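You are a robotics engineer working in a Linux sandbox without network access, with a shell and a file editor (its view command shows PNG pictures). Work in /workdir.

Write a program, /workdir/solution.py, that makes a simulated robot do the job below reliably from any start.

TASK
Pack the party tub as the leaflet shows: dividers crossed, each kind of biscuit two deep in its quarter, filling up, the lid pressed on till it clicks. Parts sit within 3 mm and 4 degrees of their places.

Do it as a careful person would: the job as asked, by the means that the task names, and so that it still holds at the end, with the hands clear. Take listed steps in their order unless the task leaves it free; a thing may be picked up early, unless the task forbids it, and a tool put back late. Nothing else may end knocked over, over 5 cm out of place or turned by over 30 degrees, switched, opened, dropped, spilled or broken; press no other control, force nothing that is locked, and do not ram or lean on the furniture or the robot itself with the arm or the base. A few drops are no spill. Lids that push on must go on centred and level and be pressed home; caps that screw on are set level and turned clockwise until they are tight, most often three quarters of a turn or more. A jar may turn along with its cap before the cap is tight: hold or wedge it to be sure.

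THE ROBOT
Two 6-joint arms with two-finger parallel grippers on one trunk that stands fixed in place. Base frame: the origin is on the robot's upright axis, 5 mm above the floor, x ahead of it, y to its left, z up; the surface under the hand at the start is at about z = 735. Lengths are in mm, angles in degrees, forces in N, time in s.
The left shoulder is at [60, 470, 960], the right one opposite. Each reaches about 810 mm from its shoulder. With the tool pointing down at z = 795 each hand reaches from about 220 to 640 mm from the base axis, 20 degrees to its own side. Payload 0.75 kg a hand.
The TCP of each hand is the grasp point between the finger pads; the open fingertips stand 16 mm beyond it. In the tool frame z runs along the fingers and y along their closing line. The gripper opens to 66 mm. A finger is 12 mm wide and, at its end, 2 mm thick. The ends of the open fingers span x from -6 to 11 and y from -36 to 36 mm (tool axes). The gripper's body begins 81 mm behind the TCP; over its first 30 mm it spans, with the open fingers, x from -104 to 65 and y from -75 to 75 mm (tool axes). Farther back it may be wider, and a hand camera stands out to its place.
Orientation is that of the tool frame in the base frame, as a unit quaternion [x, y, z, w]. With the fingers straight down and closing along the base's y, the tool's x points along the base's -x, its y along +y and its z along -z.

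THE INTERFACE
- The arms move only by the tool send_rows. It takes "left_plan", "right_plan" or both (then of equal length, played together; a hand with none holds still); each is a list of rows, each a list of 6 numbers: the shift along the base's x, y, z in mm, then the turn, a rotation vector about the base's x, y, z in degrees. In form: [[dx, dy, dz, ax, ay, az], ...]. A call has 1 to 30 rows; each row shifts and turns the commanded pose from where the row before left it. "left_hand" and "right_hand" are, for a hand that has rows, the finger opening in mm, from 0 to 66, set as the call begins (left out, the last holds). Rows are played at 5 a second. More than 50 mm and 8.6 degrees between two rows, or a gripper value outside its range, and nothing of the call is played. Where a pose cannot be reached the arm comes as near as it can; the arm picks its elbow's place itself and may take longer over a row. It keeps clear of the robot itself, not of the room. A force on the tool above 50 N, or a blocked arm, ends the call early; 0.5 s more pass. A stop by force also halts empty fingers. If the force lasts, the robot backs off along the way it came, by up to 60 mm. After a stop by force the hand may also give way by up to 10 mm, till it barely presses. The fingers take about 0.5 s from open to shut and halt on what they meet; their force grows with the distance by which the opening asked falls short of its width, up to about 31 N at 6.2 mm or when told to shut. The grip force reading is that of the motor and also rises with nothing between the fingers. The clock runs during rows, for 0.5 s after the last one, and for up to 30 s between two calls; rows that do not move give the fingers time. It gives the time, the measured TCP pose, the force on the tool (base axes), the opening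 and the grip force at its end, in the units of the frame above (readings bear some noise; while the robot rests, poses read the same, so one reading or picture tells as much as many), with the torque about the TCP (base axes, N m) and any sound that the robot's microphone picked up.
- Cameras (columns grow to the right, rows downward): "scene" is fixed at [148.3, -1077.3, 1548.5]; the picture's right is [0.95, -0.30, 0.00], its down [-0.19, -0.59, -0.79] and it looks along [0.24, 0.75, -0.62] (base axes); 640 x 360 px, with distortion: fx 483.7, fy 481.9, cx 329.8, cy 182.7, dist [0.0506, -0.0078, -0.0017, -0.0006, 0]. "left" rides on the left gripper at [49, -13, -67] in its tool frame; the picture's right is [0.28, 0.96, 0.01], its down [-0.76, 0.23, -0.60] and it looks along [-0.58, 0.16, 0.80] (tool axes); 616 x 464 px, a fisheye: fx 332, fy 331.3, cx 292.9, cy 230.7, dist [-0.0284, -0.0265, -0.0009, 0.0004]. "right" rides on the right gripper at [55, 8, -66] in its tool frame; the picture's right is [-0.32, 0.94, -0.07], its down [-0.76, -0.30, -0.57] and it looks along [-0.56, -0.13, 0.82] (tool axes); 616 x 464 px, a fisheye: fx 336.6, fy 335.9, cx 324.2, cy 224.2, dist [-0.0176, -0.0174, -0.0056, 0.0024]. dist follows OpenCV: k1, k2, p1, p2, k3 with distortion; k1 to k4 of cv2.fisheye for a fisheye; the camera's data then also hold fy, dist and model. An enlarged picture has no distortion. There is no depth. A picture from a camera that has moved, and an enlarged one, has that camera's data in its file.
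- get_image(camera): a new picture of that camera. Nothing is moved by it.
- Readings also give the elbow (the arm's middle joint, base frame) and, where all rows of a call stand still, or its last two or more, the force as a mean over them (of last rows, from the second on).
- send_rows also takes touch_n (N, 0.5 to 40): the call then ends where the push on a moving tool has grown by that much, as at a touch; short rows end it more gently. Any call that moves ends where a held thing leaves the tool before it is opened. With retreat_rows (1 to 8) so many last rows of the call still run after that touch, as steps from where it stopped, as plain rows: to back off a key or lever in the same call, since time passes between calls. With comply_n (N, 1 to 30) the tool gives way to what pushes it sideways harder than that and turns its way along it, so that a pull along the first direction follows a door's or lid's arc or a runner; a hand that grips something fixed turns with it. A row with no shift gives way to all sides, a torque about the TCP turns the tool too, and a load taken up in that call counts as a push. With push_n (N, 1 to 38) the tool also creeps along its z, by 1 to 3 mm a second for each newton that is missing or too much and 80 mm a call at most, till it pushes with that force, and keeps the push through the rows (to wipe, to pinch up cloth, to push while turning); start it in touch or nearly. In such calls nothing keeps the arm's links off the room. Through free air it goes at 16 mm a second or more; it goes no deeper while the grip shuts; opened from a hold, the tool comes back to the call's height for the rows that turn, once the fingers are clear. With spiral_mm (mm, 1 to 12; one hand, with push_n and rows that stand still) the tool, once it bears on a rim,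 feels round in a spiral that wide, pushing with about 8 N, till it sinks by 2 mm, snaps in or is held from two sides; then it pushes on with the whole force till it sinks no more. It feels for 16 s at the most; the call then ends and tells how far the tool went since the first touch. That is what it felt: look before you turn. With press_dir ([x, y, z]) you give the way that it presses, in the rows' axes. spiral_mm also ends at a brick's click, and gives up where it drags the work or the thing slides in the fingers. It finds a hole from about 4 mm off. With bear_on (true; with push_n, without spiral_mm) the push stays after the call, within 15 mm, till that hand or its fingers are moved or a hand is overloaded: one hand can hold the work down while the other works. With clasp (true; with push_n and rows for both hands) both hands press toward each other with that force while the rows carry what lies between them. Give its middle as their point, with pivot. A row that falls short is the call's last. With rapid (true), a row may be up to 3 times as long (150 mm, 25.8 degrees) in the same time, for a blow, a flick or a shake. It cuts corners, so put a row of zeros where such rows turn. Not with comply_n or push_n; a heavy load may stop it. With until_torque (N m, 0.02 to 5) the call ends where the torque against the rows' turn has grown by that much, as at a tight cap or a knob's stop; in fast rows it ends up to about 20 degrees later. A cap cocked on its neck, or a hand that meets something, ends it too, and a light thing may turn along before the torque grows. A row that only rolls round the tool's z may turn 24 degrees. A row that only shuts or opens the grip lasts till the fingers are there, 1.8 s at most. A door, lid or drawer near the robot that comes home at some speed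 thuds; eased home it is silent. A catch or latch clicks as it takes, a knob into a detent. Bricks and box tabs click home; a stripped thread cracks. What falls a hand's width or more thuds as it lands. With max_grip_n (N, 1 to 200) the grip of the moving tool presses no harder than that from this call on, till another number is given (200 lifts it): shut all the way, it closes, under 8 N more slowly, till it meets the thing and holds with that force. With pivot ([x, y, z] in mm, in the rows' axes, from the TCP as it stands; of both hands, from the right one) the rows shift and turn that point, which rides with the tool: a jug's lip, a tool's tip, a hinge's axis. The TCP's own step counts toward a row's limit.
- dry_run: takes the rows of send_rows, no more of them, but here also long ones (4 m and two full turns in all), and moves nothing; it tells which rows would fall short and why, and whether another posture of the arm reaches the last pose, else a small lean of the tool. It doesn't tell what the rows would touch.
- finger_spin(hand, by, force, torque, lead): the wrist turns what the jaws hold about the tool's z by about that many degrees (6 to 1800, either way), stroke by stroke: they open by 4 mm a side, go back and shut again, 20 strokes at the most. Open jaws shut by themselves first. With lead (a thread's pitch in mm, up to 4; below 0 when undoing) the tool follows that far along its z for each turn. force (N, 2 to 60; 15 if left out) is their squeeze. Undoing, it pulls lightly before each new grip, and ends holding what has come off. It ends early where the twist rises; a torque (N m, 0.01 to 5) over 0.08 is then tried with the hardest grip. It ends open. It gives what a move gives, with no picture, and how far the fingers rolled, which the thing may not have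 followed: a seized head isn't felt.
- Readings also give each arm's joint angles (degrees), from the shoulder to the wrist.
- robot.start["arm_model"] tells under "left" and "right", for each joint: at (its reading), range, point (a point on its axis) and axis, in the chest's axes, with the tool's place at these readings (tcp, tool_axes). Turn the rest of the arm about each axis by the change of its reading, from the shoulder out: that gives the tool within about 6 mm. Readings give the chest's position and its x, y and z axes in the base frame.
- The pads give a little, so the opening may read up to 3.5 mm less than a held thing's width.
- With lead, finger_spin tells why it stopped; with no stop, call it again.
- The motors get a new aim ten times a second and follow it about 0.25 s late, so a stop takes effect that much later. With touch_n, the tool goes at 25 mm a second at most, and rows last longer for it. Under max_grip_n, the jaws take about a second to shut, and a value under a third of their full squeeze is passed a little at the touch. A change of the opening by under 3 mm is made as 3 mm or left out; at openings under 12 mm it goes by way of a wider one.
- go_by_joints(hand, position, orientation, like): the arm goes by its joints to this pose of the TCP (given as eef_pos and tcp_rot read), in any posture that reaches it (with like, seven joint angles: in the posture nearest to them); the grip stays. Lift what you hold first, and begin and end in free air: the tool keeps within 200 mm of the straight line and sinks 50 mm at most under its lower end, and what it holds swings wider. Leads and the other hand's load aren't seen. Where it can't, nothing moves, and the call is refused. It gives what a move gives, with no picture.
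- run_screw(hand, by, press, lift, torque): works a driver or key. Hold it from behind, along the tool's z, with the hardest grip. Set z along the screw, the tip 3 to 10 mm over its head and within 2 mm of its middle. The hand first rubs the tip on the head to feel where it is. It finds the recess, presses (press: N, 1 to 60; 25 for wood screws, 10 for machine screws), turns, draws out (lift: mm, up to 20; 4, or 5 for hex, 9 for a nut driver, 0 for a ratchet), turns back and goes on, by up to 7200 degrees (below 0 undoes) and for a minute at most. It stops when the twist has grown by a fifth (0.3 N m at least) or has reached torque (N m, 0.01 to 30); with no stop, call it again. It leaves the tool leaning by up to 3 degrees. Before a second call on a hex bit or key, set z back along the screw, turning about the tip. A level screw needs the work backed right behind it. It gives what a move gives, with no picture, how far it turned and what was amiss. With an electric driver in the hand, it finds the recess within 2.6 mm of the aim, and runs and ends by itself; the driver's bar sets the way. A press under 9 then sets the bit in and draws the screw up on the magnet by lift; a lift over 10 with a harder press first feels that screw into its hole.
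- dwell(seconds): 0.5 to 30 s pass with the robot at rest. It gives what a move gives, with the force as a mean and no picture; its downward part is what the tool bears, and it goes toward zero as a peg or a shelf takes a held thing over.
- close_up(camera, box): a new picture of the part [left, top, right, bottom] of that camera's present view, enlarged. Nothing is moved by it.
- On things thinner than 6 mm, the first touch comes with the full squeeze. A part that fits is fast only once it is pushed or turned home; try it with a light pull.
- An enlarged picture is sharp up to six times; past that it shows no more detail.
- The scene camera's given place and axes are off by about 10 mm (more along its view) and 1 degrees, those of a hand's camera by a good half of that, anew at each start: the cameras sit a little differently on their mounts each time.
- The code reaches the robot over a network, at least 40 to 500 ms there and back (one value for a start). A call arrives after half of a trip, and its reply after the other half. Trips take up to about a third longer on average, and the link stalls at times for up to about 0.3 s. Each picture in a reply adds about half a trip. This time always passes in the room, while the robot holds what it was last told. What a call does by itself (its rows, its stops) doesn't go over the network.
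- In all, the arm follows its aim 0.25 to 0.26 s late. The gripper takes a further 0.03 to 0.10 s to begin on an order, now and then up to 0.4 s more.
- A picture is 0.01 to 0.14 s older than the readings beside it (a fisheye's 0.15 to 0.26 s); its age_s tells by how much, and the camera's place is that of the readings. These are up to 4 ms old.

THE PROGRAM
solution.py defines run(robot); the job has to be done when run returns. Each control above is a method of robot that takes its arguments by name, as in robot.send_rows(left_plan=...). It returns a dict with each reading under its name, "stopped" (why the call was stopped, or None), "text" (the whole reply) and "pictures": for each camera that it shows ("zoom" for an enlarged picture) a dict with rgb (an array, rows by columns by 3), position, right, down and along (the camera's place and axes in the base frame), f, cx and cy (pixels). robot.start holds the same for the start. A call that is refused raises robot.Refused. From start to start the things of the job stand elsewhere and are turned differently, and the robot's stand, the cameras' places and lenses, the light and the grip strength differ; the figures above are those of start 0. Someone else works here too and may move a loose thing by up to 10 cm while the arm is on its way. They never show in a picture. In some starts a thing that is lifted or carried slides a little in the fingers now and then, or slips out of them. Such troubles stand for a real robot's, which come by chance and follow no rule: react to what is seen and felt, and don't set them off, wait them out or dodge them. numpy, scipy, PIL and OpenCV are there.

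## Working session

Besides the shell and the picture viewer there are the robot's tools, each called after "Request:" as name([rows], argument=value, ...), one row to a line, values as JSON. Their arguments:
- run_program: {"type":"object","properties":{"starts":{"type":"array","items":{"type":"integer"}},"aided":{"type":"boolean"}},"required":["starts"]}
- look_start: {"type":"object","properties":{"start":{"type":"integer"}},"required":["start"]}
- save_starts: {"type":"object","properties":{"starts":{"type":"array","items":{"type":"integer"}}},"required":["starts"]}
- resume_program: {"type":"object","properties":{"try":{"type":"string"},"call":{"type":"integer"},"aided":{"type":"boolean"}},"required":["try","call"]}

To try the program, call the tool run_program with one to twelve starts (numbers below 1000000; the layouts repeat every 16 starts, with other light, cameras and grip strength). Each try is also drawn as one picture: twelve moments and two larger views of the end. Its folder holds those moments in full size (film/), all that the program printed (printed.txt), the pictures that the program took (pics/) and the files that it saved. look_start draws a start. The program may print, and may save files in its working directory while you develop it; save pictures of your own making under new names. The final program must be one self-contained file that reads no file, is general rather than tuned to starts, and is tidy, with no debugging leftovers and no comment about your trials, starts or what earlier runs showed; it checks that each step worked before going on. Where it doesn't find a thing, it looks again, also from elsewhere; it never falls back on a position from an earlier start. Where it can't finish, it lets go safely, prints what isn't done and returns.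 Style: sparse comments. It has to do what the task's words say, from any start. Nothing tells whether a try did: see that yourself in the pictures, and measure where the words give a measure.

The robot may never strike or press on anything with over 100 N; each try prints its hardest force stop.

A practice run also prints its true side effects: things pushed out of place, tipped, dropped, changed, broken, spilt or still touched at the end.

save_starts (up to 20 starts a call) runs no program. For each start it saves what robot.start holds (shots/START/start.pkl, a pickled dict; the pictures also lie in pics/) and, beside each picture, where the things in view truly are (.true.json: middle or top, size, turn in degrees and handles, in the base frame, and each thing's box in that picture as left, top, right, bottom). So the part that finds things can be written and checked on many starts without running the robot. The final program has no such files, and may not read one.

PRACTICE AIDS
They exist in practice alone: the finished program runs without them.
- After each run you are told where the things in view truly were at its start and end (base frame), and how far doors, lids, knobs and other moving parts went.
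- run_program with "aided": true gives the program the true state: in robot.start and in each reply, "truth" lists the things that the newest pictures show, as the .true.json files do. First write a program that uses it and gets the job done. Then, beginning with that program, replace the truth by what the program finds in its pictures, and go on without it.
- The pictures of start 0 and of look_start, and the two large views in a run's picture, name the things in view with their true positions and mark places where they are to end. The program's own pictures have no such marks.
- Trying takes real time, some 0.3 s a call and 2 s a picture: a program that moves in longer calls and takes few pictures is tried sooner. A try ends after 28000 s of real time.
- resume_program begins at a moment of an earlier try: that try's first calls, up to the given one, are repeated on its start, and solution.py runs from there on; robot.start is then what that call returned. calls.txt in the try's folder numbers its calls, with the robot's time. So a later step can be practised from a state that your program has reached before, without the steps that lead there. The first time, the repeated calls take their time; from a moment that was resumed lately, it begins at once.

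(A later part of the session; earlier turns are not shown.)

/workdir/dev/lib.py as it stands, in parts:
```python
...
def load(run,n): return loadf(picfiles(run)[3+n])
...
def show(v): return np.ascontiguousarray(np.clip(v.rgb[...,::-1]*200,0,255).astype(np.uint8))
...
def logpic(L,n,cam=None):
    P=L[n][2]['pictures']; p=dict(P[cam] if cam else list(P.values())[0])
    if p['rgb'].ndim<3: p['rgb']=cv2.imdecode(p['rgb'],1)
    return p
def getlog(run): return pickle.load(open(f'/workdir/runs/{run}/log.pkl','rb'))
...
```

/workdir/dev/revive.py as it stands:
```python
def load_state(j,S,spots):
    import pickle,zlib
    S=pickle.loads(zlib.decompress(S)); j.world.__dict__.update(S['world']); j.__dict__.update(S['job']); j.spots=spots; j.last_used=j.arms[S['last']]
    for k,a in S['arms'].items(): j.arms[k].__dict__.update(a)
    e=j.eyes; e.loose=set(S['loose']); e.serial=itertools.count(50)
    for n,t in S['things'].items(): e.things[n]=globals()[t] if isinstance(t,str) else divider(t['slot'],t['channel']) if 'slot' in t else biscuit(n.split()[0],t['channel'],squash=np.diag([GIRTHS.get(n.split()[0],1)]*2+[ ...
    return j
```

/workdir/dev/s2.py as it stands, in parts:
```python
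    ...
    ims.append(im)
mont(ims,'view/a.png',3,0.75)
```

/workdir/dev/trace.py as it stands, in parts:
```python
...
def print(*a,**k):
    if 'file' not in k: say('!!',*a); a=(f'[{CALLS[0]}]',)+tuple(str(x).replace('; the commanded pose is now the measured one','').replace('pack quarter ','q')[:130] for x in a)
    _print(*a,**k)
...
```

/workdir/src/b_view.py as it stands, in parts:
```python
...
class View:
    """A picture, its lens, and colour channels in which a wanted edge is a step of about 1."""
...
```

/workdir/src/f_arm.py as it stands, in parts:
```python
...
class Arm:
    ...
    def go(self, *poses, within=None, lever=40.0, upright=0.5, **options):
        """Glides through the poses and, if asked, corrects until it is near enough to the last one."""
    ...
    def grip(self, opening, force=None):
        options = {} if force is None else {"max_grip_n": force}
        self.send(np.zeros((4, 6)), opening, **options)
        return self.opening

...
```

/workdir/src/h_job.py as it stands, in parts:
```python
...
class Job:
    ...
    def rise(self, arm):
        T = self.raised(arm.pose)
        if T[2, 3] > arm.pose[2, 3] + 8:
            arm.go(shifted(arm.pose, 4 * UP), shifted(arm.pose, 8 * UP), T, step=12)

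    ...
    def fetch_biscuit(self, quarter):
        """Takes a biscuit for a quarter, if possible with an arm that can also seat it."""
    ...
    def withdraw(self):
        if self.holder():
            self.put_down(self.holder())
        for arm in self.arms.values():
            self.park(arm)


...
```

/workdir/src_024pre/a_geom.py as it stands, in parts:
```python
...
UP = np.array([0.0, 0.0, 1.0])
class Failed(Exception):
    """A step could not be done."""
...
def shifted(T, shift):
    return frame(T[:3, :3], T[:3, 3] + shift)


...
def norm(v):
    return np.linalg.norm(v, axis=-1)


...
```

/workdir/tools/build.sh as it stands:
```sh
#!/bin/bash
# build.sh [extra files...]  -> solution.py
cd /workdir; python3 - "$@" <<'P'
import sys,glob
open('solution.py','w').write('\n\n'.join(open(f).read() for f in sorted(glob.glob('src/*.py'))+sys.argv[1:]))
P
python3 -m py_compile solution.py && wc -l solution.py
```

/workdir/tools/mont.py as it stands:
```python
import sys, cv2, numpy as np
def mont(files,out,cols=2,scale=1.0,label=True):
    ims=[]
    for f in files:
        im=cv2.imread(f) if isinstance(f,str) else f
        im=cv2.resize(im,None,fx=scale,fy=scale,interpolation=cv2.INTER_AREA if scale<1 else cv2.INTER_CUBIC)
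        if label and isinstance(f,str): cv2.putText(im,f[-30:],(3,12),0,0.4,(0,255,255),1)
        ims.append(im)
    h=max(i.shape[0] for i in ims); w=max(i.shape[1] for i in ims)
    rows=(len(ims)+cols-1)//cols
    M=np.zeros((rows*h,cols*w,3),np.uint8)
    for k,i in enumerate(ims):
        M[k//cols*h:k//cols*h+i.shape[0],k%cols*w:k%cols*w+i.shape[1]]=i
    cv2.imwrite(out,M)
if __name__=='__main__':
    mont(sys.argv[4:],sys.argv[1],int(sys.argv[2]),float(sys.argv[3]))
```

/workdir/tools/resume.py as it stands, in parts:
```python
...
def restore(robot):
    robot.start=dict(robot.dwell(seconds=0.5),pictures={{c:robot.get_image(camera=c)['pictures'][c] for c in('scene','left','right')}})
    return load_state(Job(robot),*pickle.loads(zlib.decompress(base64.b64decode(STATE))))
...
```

```bash
cd /workdir && python - <<'EOF'
import sys; sys.path.insert(0,'dev')
from lib import *
L=getlog('024_start37')
last=None
for i,e in enumerate(L):
    for t in e[2].get('truth') or []:
        if t['name'].startswith('straw'):
            k=tuple(sorted(t))
            if k!=last: print(i,t); last=k
for i,e in enumerate(L):
    if e[2].get('heard'): print(i,e[2]['heard'])
EOF
```

```text
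0 {'name': 'strawberry biscuit', 'centre': [233.0, 303.0, 750.0], 'size': [39.0, 39.0, 11.0], 'yaw': -80.0, 'tilt': 0, 'foot_top_z': [745.0, 756.0]}
403 snap
```

```bash
cd /workdir && cat > dev/t7.py <<'EOF'
import sys,re; sys.path.insert(0,'dev')
from lib import *
for run in sys.argv[2:]:
  L=getlog(run); k=[t for t in L[0][2]['truth'] if t['name']=='party tub'][0]['size'][0]/160; print(run,f'width {41.3*k:.1f}')
  for l in open(f'runs/{run}/trace.txt'):
    m=re.match(r'\[(\d+)\] == close_on (\w+) (%s)'%sys.argv[1],l)
    if m:
        n,s=int(m[1]),m[2]; print(' ',n,s[0],m[3][:2],f"dt {L[n+1][2]['time_s']-L[n][2]['time_s']:.1f}",' '.join(f"{e[2][s+'_opening']}/{e[2][s+'_grip_force']}" for e in L[n:n+8] if s+'_opening' in e[2] and e[0]=='send_rows'))
EOF
python dev/t7.py 'straw|choc' 024_start37; python dev/t7.py 'straw' 021_start37 021_start36 023_start56 024_start48 024_start61; python - <<'EOF'
import pickle
L=pickle.load(open('/workdir/runs/024_start37/log.pkl','rb')); print([l for l in L[248][2]['text'].split('\n') if not l.startswith(('left_','right_','chest'))])
EOF
```

```text
024_start37 width 38.7
  135 l st dt 3.3 51.0/0.1 33.5/2.9 33.5/2.4 33.5/3.1 33.5/3.2 33.5/2.5 43.5/0.0
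  151 r st dt 3.1 49.8/0.1 34.5/2.2 34.5/3.0 34.5/2.8 34.5/2.8 34.5/2.1
  171 r ch dt 2.6 51.2/0.0 37.5/3.5 37.5/3.8 37.5/3.7 37.5/3.6 37.5/3.4
  247 l st dt 3.4 51.0/0.1 32.0/7.4 31.2/3.5 31.2/2.8 31.2/3.5 31.2/3.4 41.2/0.1
  265 r st dt 3.3 51.0/0.1 34.0/3.1 34.0/3.0 34.0/3.0 34.0/2.7 34.0/2.7
  285 l ch dt 2.7 51.0/0.0 37.5/4.1 37.5/3.8 37.5/4.3 37.5/3.8 37.5/4.0 47.5/0.0
  303 r ch dt 2.6 51.0/0.1 37.5/4.0 37.5/4.4 37.5/3.7 37.5/4.0 37.5/4.3
  318 r ch dt 2.5 49.5/0.1 37.8/3.7 37.8/3.4 37.8/3.4 37.8/3.4 37.8/3.1
021_start37 width 38.7
021_start36 width 40.0
023_start56 width 43.6
  120 r st dt 2.7 53.6/0.0 39.7/4.0 39.7/4.4 39.7/4.5 39.7/4.1 39.7/4.1 39.7/4.1
  235 l st dt 2.9 54.5/0.0 39.7/3.5 39.7/3.4 39.7/3.2 39.7/3.5 39.7/3.4 48.7/0.1
  251 r st dt 3.0 55.7/0.0 39.7/3.5 39.7/4.1 39.7/3.3 39.7/3.5 39.7/3.2
024_start48 width 39.5
  153 r st dt 2.6 50.8/0.0 37.8/3.5 37.8/3.9 37.8/3.4 37.8/4.0 37.8/3.4 37.8/3.9
  170 r st dt 2.6 50.8/0.1 37.4/3.9 37.4/4.2 37.4/3.6 37.4/3.9 37.4/3.9
  280 l st dt 2.8 51.2/0.1 37.7/3.7 37.7/4.3 37.7/4.2 37.7/3.6 37.7/4.0 47.7/0.1
  297 r st dt 2.7 50.5/0.0 37.2/3.9 37.2/3.4 37.2/4.5 37.2/4.2 37.2/4.3
024_start61 width 38.2
  156 l st dt 2.4 50.0/0.1 35.9/2.6 35.9/2.5 35.1/3.9 35.1/3.8 35.1/3.8 45.2/0.1
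  174 r st dt 2.2 50.0/0.0 35.9/2.8 35.9/3.4 35.9/2.5 35.9/2.8 35.9/2.5 35.9/3.1
  314 l st dt 2.2 48.8/0.0 35.3/3.0 35.3/3.5 35.3/3.5 35.3/3.6 35.3/2.9 45.4/0.0
  331 r st dt 2.8 48.1/0.2 35.5/3.1 35.7/3.8 35.5/3.2 35.5/3.2 35.5/3.6
['time_s: 580.1', "left joints allow a turn about the tool's z of: [20.0, -320.0]"]
```

```bash
cd /workdir && cat tools/resume.py && python tools/resume.py 024_start37 135 && cat > dev/x.py <<'EOF'
def run(robot):
    j=restore(robot); arm=j.left; W=41.3*j.world.scale
    def curve(arm,ds):
        for d in ds:
            o=arm.grip(W-d,4); out=[f'{d}: {W-o:.1f}/{arm.reply[arm.side+"_grip_force"]}']
            P=arm.pose; arm.go(shifted(P,30*UP),step=12); out.append(f'{W-arm.opening:.1f}/{arm.reply[arm.side+"_grip_force"]}')
            r=robot.get_image(camera=arm.side); t=min([t for t in r['truth'] if t['name'].endswith(' biscuit')],key=lambda t:norm(t['centre']-arm.tips)); out.append(f"z{t['centre'][2]} t{t['tilt']}")
            arm.go(P,step=6,within=1.4); arm.grip(W+10); print(*out)
    curve(arm,(2,2.5,3,3.5,4))
    def close_on(arm,*a): curve(arm,(2,3,3.5,4)); raise Failed('x')
    j.close_on=close_on
    try: j.fetch_biscuit(j.order.index('chocolate'))
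    except Failed: j.withdraw()
EOF
tools/build.sh dev/state.py dev/x.py dev/trace.py
```

```text
import sys,base64,pickle,zlib
run,call=sys.argv[1],int(sys.argv[2]); S=pickle.load(open(f'/workdir/runs/{run}/snaps.pkl','rb'))
open('/workdir/dev/state.py','w').write(open('/workdir/dev/revive.py').read()+f'''
import pickle,base64,zlib
STATE={base64.b64encode(zlib.compress(pickle.dumps((S[call],S['spots']))))!r}
def restore(robot):
    robot.start=dict(robot.dwell(seconds=0.5),pictures={{c:robot.get_image(camera=c)['pictures'][c] for c in('scene','left','right')}})
    return load_state(Job(robot),*pickle.loads(zlib.decompress(base64.b64decode(STATE))))
''')
S=pickle.loads(zlib.decompress(S[call])); print(S['job']['stacks'],S['loose'],[a['held'] for a in S['arms'].values()])
[['butter biscuit 6'], [], [], []] {'chocolate biscuit 3', 'chocolate biscuit 7', 'strawberry biscuit 8', 'strawberry biscuit 2', 'pandan biscuit 1', 'butter biscuit 5', 'pandan biscuit 4'} [None, None]
2360 solution.py
```

Request:
resume_program(try="024_start37", call=135, aided=true)

```text
start 37: the program ran to its end; ended at 371 s after 32 calls; force stops 0; side effects: biscuit strawberry broken; the hand isn't clear of biscuit strawberry; picture: runs/025_start37/film.png
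truly, at the start (base frame, mm): party tub middle [420.0, -34.0, 763.0], turned -67.0 degrees; tub divider middle [434.0, -371.0, 764.0], turned -173.0 degrees; tub divider middle [434.0, -406.0, 764.0], turned -167.0 degrees; pandan biscuit middle [316.0, 181.0, 750.0], turned -135.0 degrees; pandan biscuit middle [292.0, 311.0, 750.0], turned 0.0 degrees; chocolate biscuit middle [249.0, 150.0, 750.0], turned -97.0 degrees; chocolate biscuit middle [319.0, 115.0, 750.0], turned -175.0 degrees; strawberry biscuit middle [233.0, 303.0, 750.0], turned -80.0 degrees; strawberry biscuit middle [309.0, 250.0, 750.0], turned -175.0 degrees; butter biscuit middle [263.0, 99.0, 750.0], turned 115.0 degrees; butter biscuit middle [247.0, 220.0, 750.0], turned 111.0 degrees; tub lid middle [439.0, -258.0, 763.0], turned -80.0 degrees; middle bearing block middle [471.0, 316.0, 762.0], turned -137.0 degrees; lower bearing block middle [395.0, 375.0, 750.0], turned -31.0 degrees; upper bearing block middle [514.0, 382.0, 761.0], turned -131.0 degrees; biscuit tray middle [281.0, 198.0, 746.0], turned -82.0 degrees
truly, at the end (base frame, mm): party tub middle [418.0, -34.0, 763.0], turned -67.0 degrees; tub divider middle [418.0, -34.0, 761.0], turned -67.0 degrees; tub divider middle [418.0, -34.0, 761.0], turned 23.0 degrees; pandan biscuit middle [317.0, 181.0, 750.0], turned -135.0 degrees; pandan biscuit middle [293.0, 311.0, 750.0], turned 0.0 degrees; chocolate biscuit middle [249.0, 149.0, 750.0], turned -97.0 degrees; chocolate biscuit middle [319.0, 114.0, 750.0], turned -175.0 degrees; strawberry biscuit middle [233.0, 303.0, 750.0], turned -80.0 degrees; strawberry biscuit middle [310.0, 248.0, 750.0], turned 180.0 degrees; butter biscuit middle [370.0, -14.0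, 750.0], turned -170.0 degrees; butter biscuit middle [247.0, 219.0, 750.0], turned 111.0 degrees; tub lid middle [439.0, -258.0, 763.0], turned -80.0 degrees; biscuit tray middle [281.0, 198.0, 746.0], turned -82.0 degrees; lower bearing block middle [395.0, 375.0, 750.0], turned -31.0 degrees; middle bearing block middle [471.0, 316.0, 762.0], turned -137.0 degrees; lower bearing block middle [404.0, 459.0, 750.0], turned -81.0 degrees
all last):
  File "solution.py", line 2356, in run
    try: _run(Spy(robot))
         ~~~~^^^^^^^^^^^^
  File "solution.py", line 2207, in run
    try: j.fetch_biscuit(j.order.index('chocolate'))
         ~~~~~~~~~~~~~~~^^^^^^^^^^^^^^^^^^^^^^^^^^^^
  File "solution.py", line 2280, in g
    r=f(s,*a,**k)
  File "solution.py", line 1865, in fetch_biscuit
    self.aim(arm, self.place(name, BISCUIT_MIDDLE), 180)
    ~~~~~~~~^^^^^^^^^^^^^^^^^^^^^^^^^^^^^^^^^^^^^^^^^^^^
  File "solution.py", line 1407, in aim
    self.travel(arm, *cheapest(options, arm.barrier, "a viewpoint"), opening=None if arm.held else 66)
    ~~~~~~~~~~~^^^^^^^^^^^^^^^^^^^^^^^^^^^^^^^^^^^^^^^^^^^^^^^^^^^^^^^^^^^^^^^^^^^^^^^^^^^^^^^^^^^^^^^
  File "solution.py", line 1389, in travel
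    self.park(self.other(arm))
    ~~~~~~~~~^^^^^^^^^^^^^^^^^
  File "solution.py", line 1382, in park
    self.rise(arm)
    ~~~~~~~~~^^^^^
  File "solution.py", line 1377, in rise
    arm.go(shifted(arm.pose, 4 * UP), shifted(arm.pose, 8 * UP), T, step=12)
    ~~~~~~^^^^^^^^^^^^^^^^^^^^^^^^^^^^^^^^^^^^^^^^^^^^^^^^^^^^^^^^^^^^^^^^^^
  File "solution.py", line 2268, in _g
    n=CALLS[0]; _g0(s,*p,**k)
                ~~~^^^^^^^^^^
  File "solution.py", line 934, in go
    stopped = self.glide(*poses, **options)
  File "solution.py", line 925, in glide
    return self.follow(path[1:], **options)
           ~~~~~~~~~~~^^^^^^^^^^^^^^^^^^^^^
  File "solution.py", line 888, in follow
    if self.send(rows[i:i + 30], **options)["stopped"]:
       ~~~~~~~~~^^^^^^^^^^^^^^^^^^^^^^^^^^^
  File "solution.py", line 866, in send
    self.reply = self.robot.send_rows(**options)
                 ~~~~~~~~~~~~~~~~~~~~^^^^^^^^^^^
  File "solution.py", line 2230, in f
    if JOB and (n!='send_rows' or LOG[-1][0]!='send_rows' or MARK[0]): SNAPS[CALLS[0]]=snapshot(JOB[0]); MARK[0]=0
                                                                                       ~~~~~~~~^^^^^^^^
  File "solution.py", line 2223, in snapshot
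    return zlib.compress(pickle.dumps(dict(world=w,arms={k:{a:b for a,b in arm.__dict__.items() if a not in('robot','world','reply')} for k,arm in j.arms.items()},job=job,last=j.last_used.side,loose=j.eyes.loose,things=th)),1)
                         ~~~~~~~~~~~~^^^^^^^^^^^^^^^^^^^^^^^^^^^^^^^^^^^^^^^^^^^^^^^^^^^^^^^^^^^^^^^^^^^^^^^^^^^^^^^^^^^^^^^^^^^^^^^^^^^^^^^^^^^^^^^^^^^^^^^^^^^^^^^^^^^^^^^^^^^^^^^^^^^^^^^^^^^^^^^^^^^^^^^^^^^^^^^^^^^^^^^^^^
AttributeError: Can't get local object 'run.<locals>.close_on'
```

```bash
cd /workdir && head -6 runs/025_start37/printed.txt; python - <<'EOF'
import pickle
L=pickle.load(open('/workdir/runs/025_start37/log.pkl','rb')); t=0
for i,e in enumerate(L):
    if e[0]=='send_rows': r=e[2]; print(i,round(e[1].get('left_hand',0),1),f"dt {r['time_s']-t:.1f}",r['left_opening'],r['left_grip_force'],r['left_eef_pos'][2],r['left_mean force'][2]); t=r['time_s']
EOF
```

```text
[9] 2: 2.2/1.6 2.2/1.6 z783.0 t1
[17] 2.5: 2.7/0.1 2.7/0.0 z750.0 t0
[22] 3: 4.2/0.1 4.2/0.0 z750.0 t0
[27] 3.5: 2.2/0.1 2.2/0.0 z750.0 t0
[32] 4: 4.9/0.1 4.9/0.2 z750.0 t0
Traceback (most recent call last):
5 36.7 dt 319.3 36.5 1.6 767.5 5.13
6 0 dt 2.0 36.5 1.6 800.1 -10.08
8 0 dt 3.3 36.5 1.9 768.9 5.63
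9 48.7 dt 1.8 48.5 0.1 768.0 4.1
10 36.2 dt 3.0 36.0 0.1 768.3 5.25
11 0 dt 2.0 36.0 0.0 803.1 -10.33
13 0 dt 3.3 36.0 0.0 772.6 6.49
14 0 dt 1.6 36.0 0.1 771.9 6.13
15 0 dt 1.6 36.0 0.0 771.0 8.04
16 0 dt 1.5 36.0 0.5 770.0 7.97
17 48.7 dt 2.0 49.0 0.0 768.4 4.49
18 35.7 dt 2.9 34.5 0.1 768.1 4.91
19 0 dt 2.0 34.5 0.0 797.7 -10.47
21 0 dt 3.1 34.5 0.1 768.1 6.55
22 48.7 dt 2.0 48.5 0.0 768.1 5.42
23 35.2 dt 2.4 36.5 0.1 768.1 5.03
24 0 dt 2.0 36.5 0.0 796.9 -10.68
26 0 dt 3.1 36.5 0.0 768.2 6.21
27 48.7 dt 2.0 48.5 0.0 767.8 4.84
28 34.7 dt 2.4 33.8 0.1 767.5 4.03
29 0 dt 1.9 33.8 0.2 797.7 -10.43
31 0 dt 3.4 33.8 0.1 766.9 6.79
32 48.7 dt 1.9 48.8 0.0 766.4 6.06
```

```bash
cd /workdir && python - <<'EOF'
import sys; sys.path.insert(0,'dev')
from lib import *
L=getlog('025_start37'); ims=[]
for n in (3,7,12,30):
    im=show(View(logpic(L,n),'left'))[20:330,130:460].copy(); cv2.putText(im,str(n),(5,20),0,.6,(0,0,255),2); ims.append(im)
    print(n,[t for t in L[n][2]['truth'] if t['name'].startswith('straw') and t['centre'][0]>280])
L=getlog('024_start37')
for n in [i for i in range(125,175) if L[i][0]=='get_image'][:8]:
    im=show(View(logpic(L,n),'left'))[20:330,130:460].copy(); cv2.putText(im,'024 '+str(n),(5,20),0,.6,(0,0,255),2); ims.append(im)
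mont(ims,'view/a.png',4,1.2)
EOF
```

```text
3 [{'name': 'strawberry biscuit', 'centre': [309.0, 250.0, 750.0], 'size': [39.0, 39.0, 11.0], 'yaw': -175.0, 'tilt': 0, 'foot_top_z': [745.0, 756.0]}]
7 [{'name': 'strawberry biscuit', 'centre': [310.0, 248.0, 783.0], 'size': [39.0, 39.0, 11.0], 'yaw': -175.0, 'tilt': 1, 'foot_top_z': [777.0, 789.0]}]
12 [{'name': 'strawberry biscuit', 'centre': [309.0, 248.0, 750.0], 'size': [39.0, 39.0, 11.0], 'yaw': 180.0, 'tilt': 0, 'foot_top_z': [745.0, 756.0]}]
30 [{'name': 'strawberry biscuit', 'centre': [310.0, 248.0, 750.0], 'size': [39.0, 39.0, 11.0], 'yaw': 179.0, 'tilt': 0, 'foot_top_z': [745.0, 756.0]}]
```

View /workdir/view/a.png

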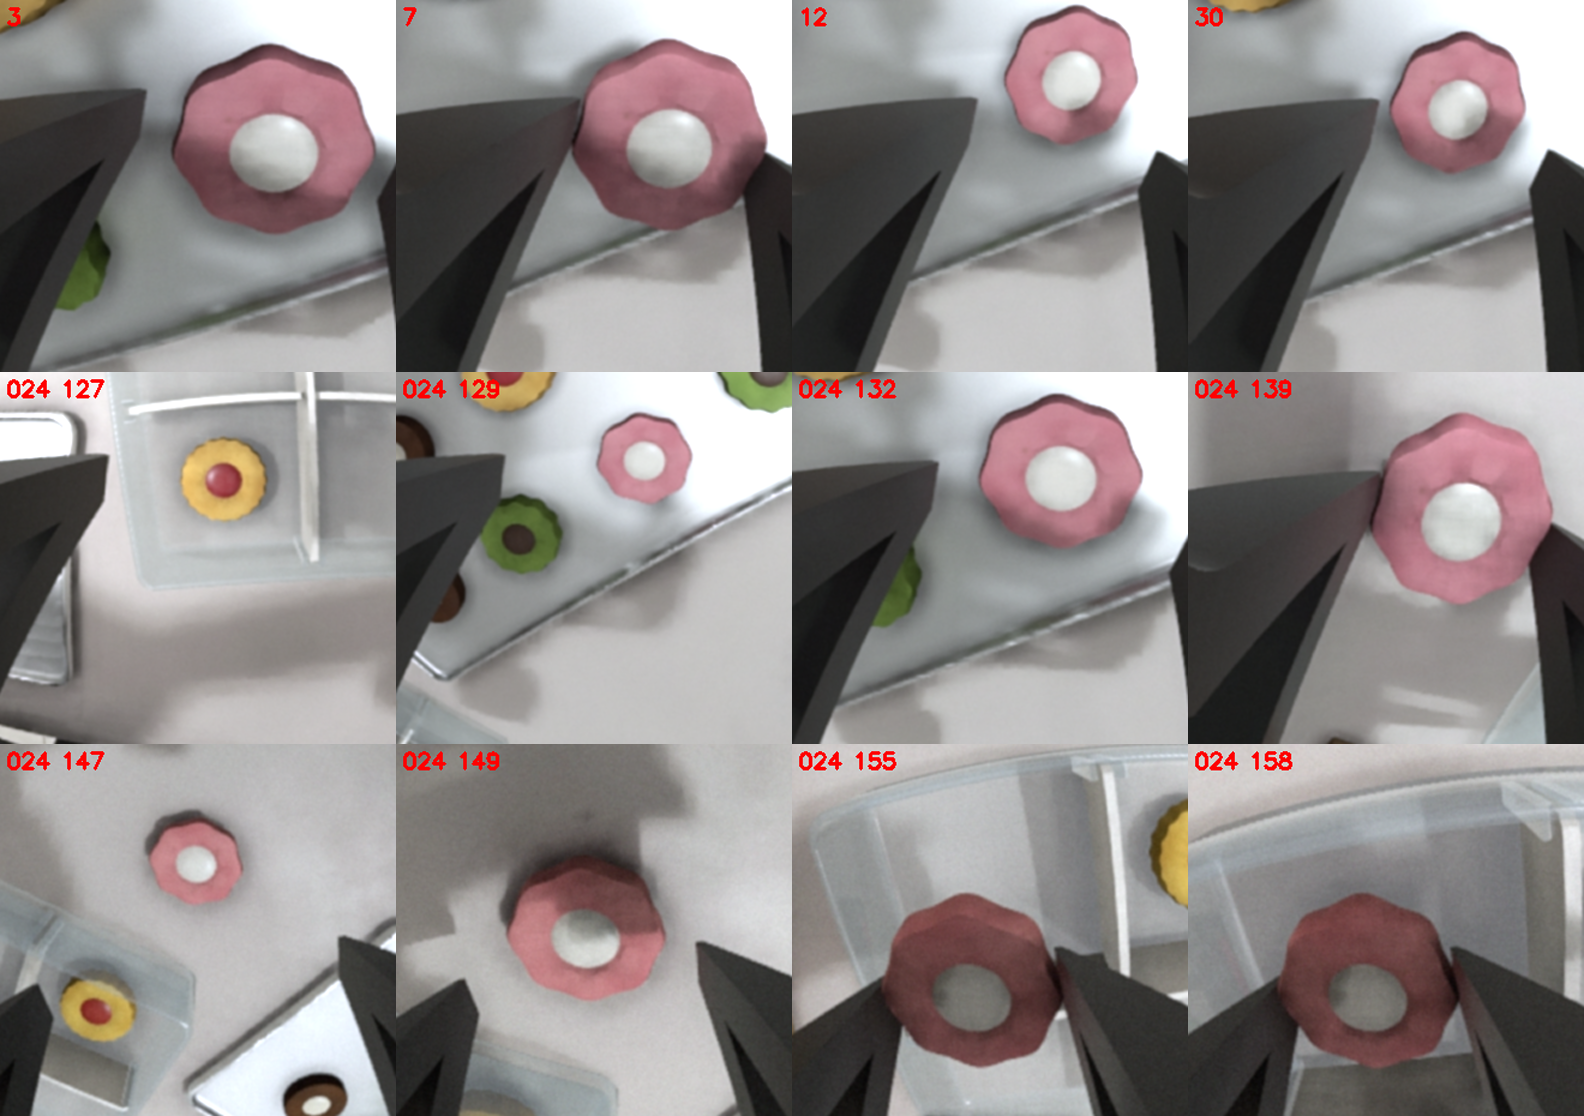

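```bash
cd /workdir && cat > dev/x.py <<'EOF'
def run(robot):
    j=restore(robot); arm=j.left; W=41.3*j.world.scale
    for f in (1,1.5,2,2.5,3,3.5,4):
        out=[]
        for gap in (10,10,4,4):
            arm.grip(W+gap); t=arm.reply['time_s']; o=arm.grip(0,f); a=f'{arm.reply["time_s"]-t:.1f}s {W-o:.1f}/{arm.reply["left_grip_force"]}'
            r=robot.dwell(seconds=1.5); out.append(a+f' {W-r["left_opening"]:.1f}/{r["left_grip_force"]};')
        print(f,*out)
    arm.grip(W+10)
EOF
tools/build.sh dev/state.py dev/x.py dev/trace.py
```

```text
2356 solution.py
```

Request:
resume_program(try="024_start37", call=135)

```text
start 37: the program ran to its end; ended at 525 s after 89 calls; force stops 0; side effects: biscuit strawberry broken; the hand isn't clear of biscuit strawberry; picture: runs/026_start37/film.png
truly, at the start (base frame, mm): party tub middle [420.0, -34.0, 763.0], turned -67.0 degrees; tub divider middle [434.0, -371.0, 764.0], turned -173.0 degrees; tub divider middle [434.0, -406.0, 764.0], turned -167.0 degrees; pandan biscuit middle [316.0, 181.0, 750.0], turned -135.0 degrees; pandan biscuit middle [292.0, 311.0, 750.0], turned 0.0 degrees; chocolate biscuit middle [249.0, 150.0, 750.0], turned -97.0 degrees; chocolate biscuit middle [319.0, 115.0, 750.0], turned -175.0 degrees; strawberry biscuit middle [233.0, 303.0, 750.0], turned -80.0 degrees; strawberry biscuit middle [309.0, 250.0, 750.0], turned -175.0 degrees; butter biscuit middle [263.0, 99.0, 750.0], turned 115.0 degrees; butter biscuit middle [247.0, 220.0, 750.0], turned 111.0 degrees; tub lid middle [439.0, -258.0, 763.0], turned -80.0 degrees; middle bearing block middle [471.0, 316.0, 762.0], turned -137.0 degrees; lower bearing block middle [395.0, 375.0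, 750.0], turned -31.0 degrees; upper bearing block middle [514.0, 382.0, 761.0], turned -131.0 degrees; biscuit tray middle [281.0, 198.0, 746.0], turned -82.0 degrees
truly, at the end (base frame, mm): party tub middle [418.0, -34.0, 763.0], turned -67.0 degrees; tub divider middle [418.0, -34.0, 761.0], turned -67.0 degrees; tub divider middle [418.0, -34.0, 761.0], turned 23.0 degrees; pandan biscuit middle [316.0, 181.0, 750.0], turned -135.0 degrees; pandan biscuit middle [292.0, 311.0, 750.0], turned 0.0 degrees; chocolate biscuit middle [248.0, 150.0, 750.0], turned -97.0 degrees; chocolate biscuit middle [318.0, 114.0, 750.0], turned -175.0 degrees; strawberry biscuit middle [233.0, 303.0, 750.0], turned -80.0 degrees; strawberry biscuit middle [311.0, 248.0, 750.0], turned 177.0 degrees; butter biscuit middle [370.0, -14.0, 750.0], turned -170.0 degrees; butter biscuit middle [246.0, 219.0, 750.0], turned 111.0 degrees; tub lid middle [439.0, -258.0, 763.0], turned -80.0 degrees; biscuit tray middle [280.0, 198.0, 746.0], turned -82.0 degrees; lower bearing block middle [395.0, 375.0, 750.0], turned -31.0 degrees; middle bearing block middle [471.0, 316.0, 762.0], turned -137.0 degrees; lower bearing block middle [404.0, 459.0, 750.0], turned -81.0 degrees
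[16] 1 2.4s 1.2/1.0 1.2/0.6; 2.6s 1.7/1.0 1.7/1.5; 2.0s 1.5/0.5 1.5/1.0; 2.5s 1.9/1.8 1.9/2.1;
[28] 1.5 2.6s 1.5/1.3 1.5/1.2; 2.6s 2.2/7.4 4.7/2.6; 2.8s 5.7/2.5 5.5/3.2; 2.9s 6.7/3.3 6.7/2.0;
[40] 2 3.1s 7.9/2.3 7.9/2.8; 3.3s 8.2/3.2 8.5/2.9; 2.9s 8.5/3.1 8.5/3.1; 2.4s 7.7/1.3 7.7/1.5;
[52] 2.5 3.5s 8.9/2.8 8.9/3.0; 3.5s 8.7/2.7 8.7/2.5; 2.5s 8.2/1.6 8.2/1.5; 3.1s 9.2/3.6 9.2/3.5;
[64] 3 3.0s 8.5/1.8 8.5/1.8; 3.0s 8.7/2.2 8.7/2.2; 2.6s 8.7/2.8 8.7/2.4; 2.9s 9.5/3.1 9.5/3.3;
[76] 3.5 3.5s 9.2/2.7 9.2/2.7; 3.3s 9.5/2.8 9.5/3.6; 2.6s 9.2/2.2 9.2/2.1; 3.1s 9.7/3.3 9.7/3.4;
[88] 4 3.7s 9.9/3.2 9.9/2.9; 3.1s 9.7/2.0 9.7/2.5; 3.3s 9.9/3.1 9.9/3.5; 3.1s 10.2/3.4 10.2/3.1;
```

```bash
cd /workdir
cat > dev/x.py <<'EOF'
def run(robot):
    j=restore(robot); W=41.3*j.world.scale
    def curve(arm,ds):
        out=[]
        for d in ds:
            arm.grip(W+6,200); arm.grip(W-d+3.5); o=arm.grip(W-d); a=f'{d}: {W-o:.1f}/{arm.reply[arm.side+"_grip_force"]}'
            r=robot.dwell(seconds=1.5); out.append(a+f' {W-r[arm.side+"_opening"]:.1f}/{r[arm.side+"_grip_force"]};')
        print(*out); arm.grip(W+10); j.rise(arm)
    curve(j.left,(.5,1,1.5,2,2,2,2.3,2.3,2.3,2.6,2.6,1,1.5))
    def close_on(s,arm,*a): curve(arm,(0,.5,1,1.5,2,2,2.3,2.6)); raise Failed('x')
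    Job.close_on=close_on
    for k in('chocolate','pandan','butter'):
        try: j.fetch_biscuit(j.order.index(k))
        except Failed: pass
    j.withdraw()
EOF
tools/build.sh dev/state.py dev/x.py dev/trace.py
```

```text
2362 solution.py
```

Request:
resume_program(try="024_start37", call=135)

```text
start 37: the program ran to its end; ended at 700 s after 187 calls; force stops 0; side effects: biscuit chocolate broken; biscuit pandan broken; biscuit strawberry broken; biscuit butter broken; picture: runs/027_start37/film.png
truly, at the start (base frame, mm): party tub middle [420.0, -34.0, 763.0], turned -67.0 degrees; tub divider middle [434.0, -371.0, 764.0], turned -173.0 degrees; tub divider middle [434.0, -406.0, 764.0], turned -167.0 degrees; pandan biscuit middle [316.0, 181.0, 750.0], turned -135.0 degrees; pandan biscuit middle [292.0, 311.0, 750.0], turned 0.0 degrees; chocolate biscuit middle [249.0, 150.0, 750.0], turned -97.0 degrees; chocolate biscuit middle [319.0, 115.0, 750.0], turned -175.0 degrees; strawberry biscuit middle [233.0, 303.0, 750.0], turned -80.0 degrees; strawberry biscuit middle [309.0, 250.0, 750.0], turned -175.0 degrees; butter biscuit middle [263.0, 99.0, 750.0], turned 115.0 degrees; butter biscuit middle [247.0, 220.0, 750.0], turned 111.0 degrees; tub lid middle [439.0, -258.0, 763.0], turned -80.0 degrees; middle bearing block middle [471.0, 316.0, 762.0], turned -137.0 degrees; lower bearing block middle [395.0, 375.0, 750.0], turned -31.0 degrees; upper bearing block middle [514.0, 382.0, 761.0], turned -131.0 degrees; biscuit tray middle [281.0, 198.0, 746.0], turned -82.0 degrees
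truly, at the end (base frame, mm): party tub middle [418.0, -34.0, 763.0], turned -67.0 degrees; tub divider middle [418.0, -34.0, 761.0], turned -67.0 degrees; tub divider middle [418.0, -34.0, 761.0], turned 23.0 degrees; pandan biscuit middle [316.0, 181.0, 750.0], turned -135.0 degrees; pandan biscuit middle [292.0, 311.0, 750.0], turned 0.0 degrees; chocolate biscuit middle [249.0, 150.0, 750.0], turned -97.0 degrees; chocolate biscuit middle [321.0, 115.0, 750.0], turned -175.0 degrees; strawberry biscuit middle [233.0, 303.0, 750.0], turned -80.0 degrees; strawberry biscuit middle [309.0, 249.0, 750.0], turned -175.0 degrees; butter biscuit middle [370.0, -14.0, 750.0], turned -170.0 degrees; butter biscuit middle [248.0, 220.0, 750.0], turned 111.0 degrees; tub lid middle [439.0, -258.0, 763.0], turned -80.0 degrees; lower bearing block middle [404.0, 459.0, 750.0], turned -81.0 degrees; lower bearing block middle [395.0, 375.0, 750.0], turned -31.0 degrees; middle bearing block middle [477.0, 454.0, 762.0], turned -78.0 degrees; upper bearing block middle [514.0, 382.0, 761.0], turned -131.0 degrees
[56] 0.5: 0.5/0.2 0.5/0.4; 1: 1.2/1.4 1.2/0.8; 1.5: 1.7/0.1 1.7/0.1; 2: 1.7/0.0 1.7/0.1; 2: 1.7/0.1 1.7/0.1; 2: 1.7/0.1 1.7/0.0; 2.3: 2.7/0.1 2.7/0.0; 2.3: 2.7/0.1 2.7/0.0; 2.3: 2.7/0.0 2.7/0.0; 2.6: 2.7/0.0 2.7/0.0; 2.6: 2.7/0.0 2.7/0.1; 1: 0.7/0.0 0.7/0.1; 1.5: 1.7/0.1 1.7/0.1;
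[97] 0: -0.1/0.4 -0.1/0.1; 0.5: 0.5/0.8 0.5/1.3; 1: 0.7/1.9 0.7/2.1; 1.5: 1.2/0.1 1.2/0.1; 2: 2.2/0.0 2.2/0.0; 2: 2.2/0.0 2.2/0.0; 2.3: 2.2/0.1 2.2/0.1; 2.6: 3.2/0.1 3.2/0.0;
[142] 0: -0.3/0.0 -0.3/0.0; 0.5: 0.5/0.3 0.5/1.4; 1: 0.7/1.6 0.7/1.7; 1.5: 1.7/0.1 1.7/0.1; 2: 1.7/0.0 1.7/0.0; 2: 1.7/0.0 1.7/0.1; 2.3: 2.7/0.1 2.7/0.1; 2.6: 2.7/0.1 2.7/0.1;
[184] 0: -0.3/0.1 -0.3/0.3; 0.5: 0.2/1.0 0.2/1.0; 1: 0.5/2.1 0.5/2.4; 1.5: 1.7/0.1 1.7/0.1; 2: 1.7/0.1 1.7/0.1; 2: 1.7/0.0 1.7/0.0; 2.3: 2.7/0.1 2.7/0.1; 2.6: 2.7/0.0 2.7/0.1;
```

```bash
cd /workdir && ls && wc -l src/*.py && ls runs | tail -20
```

```text
__pycache__
data
dev
pics
runs
shots
solution.py
src
src_021
src_024pre
start0
tools
view
    98 src/a_geom.py
   185 src/b_view.py
   120 src/c_shapes.py
   151 src/d_world.py
   224 src/e_search.py
   173 src/f_arm.py
   342 src/g_eyes.py
   871 src/h_job.py
  2164 total
022_start33
022_start34
022_start35
023_start48
023_start49
023_start51
023_start52
023_start53
023_start54
023_start56
023_start61
024_start37
024_start48
024_start49
024_start51
024_start52
024_start61
025_start37
026_start37
027_start37
```

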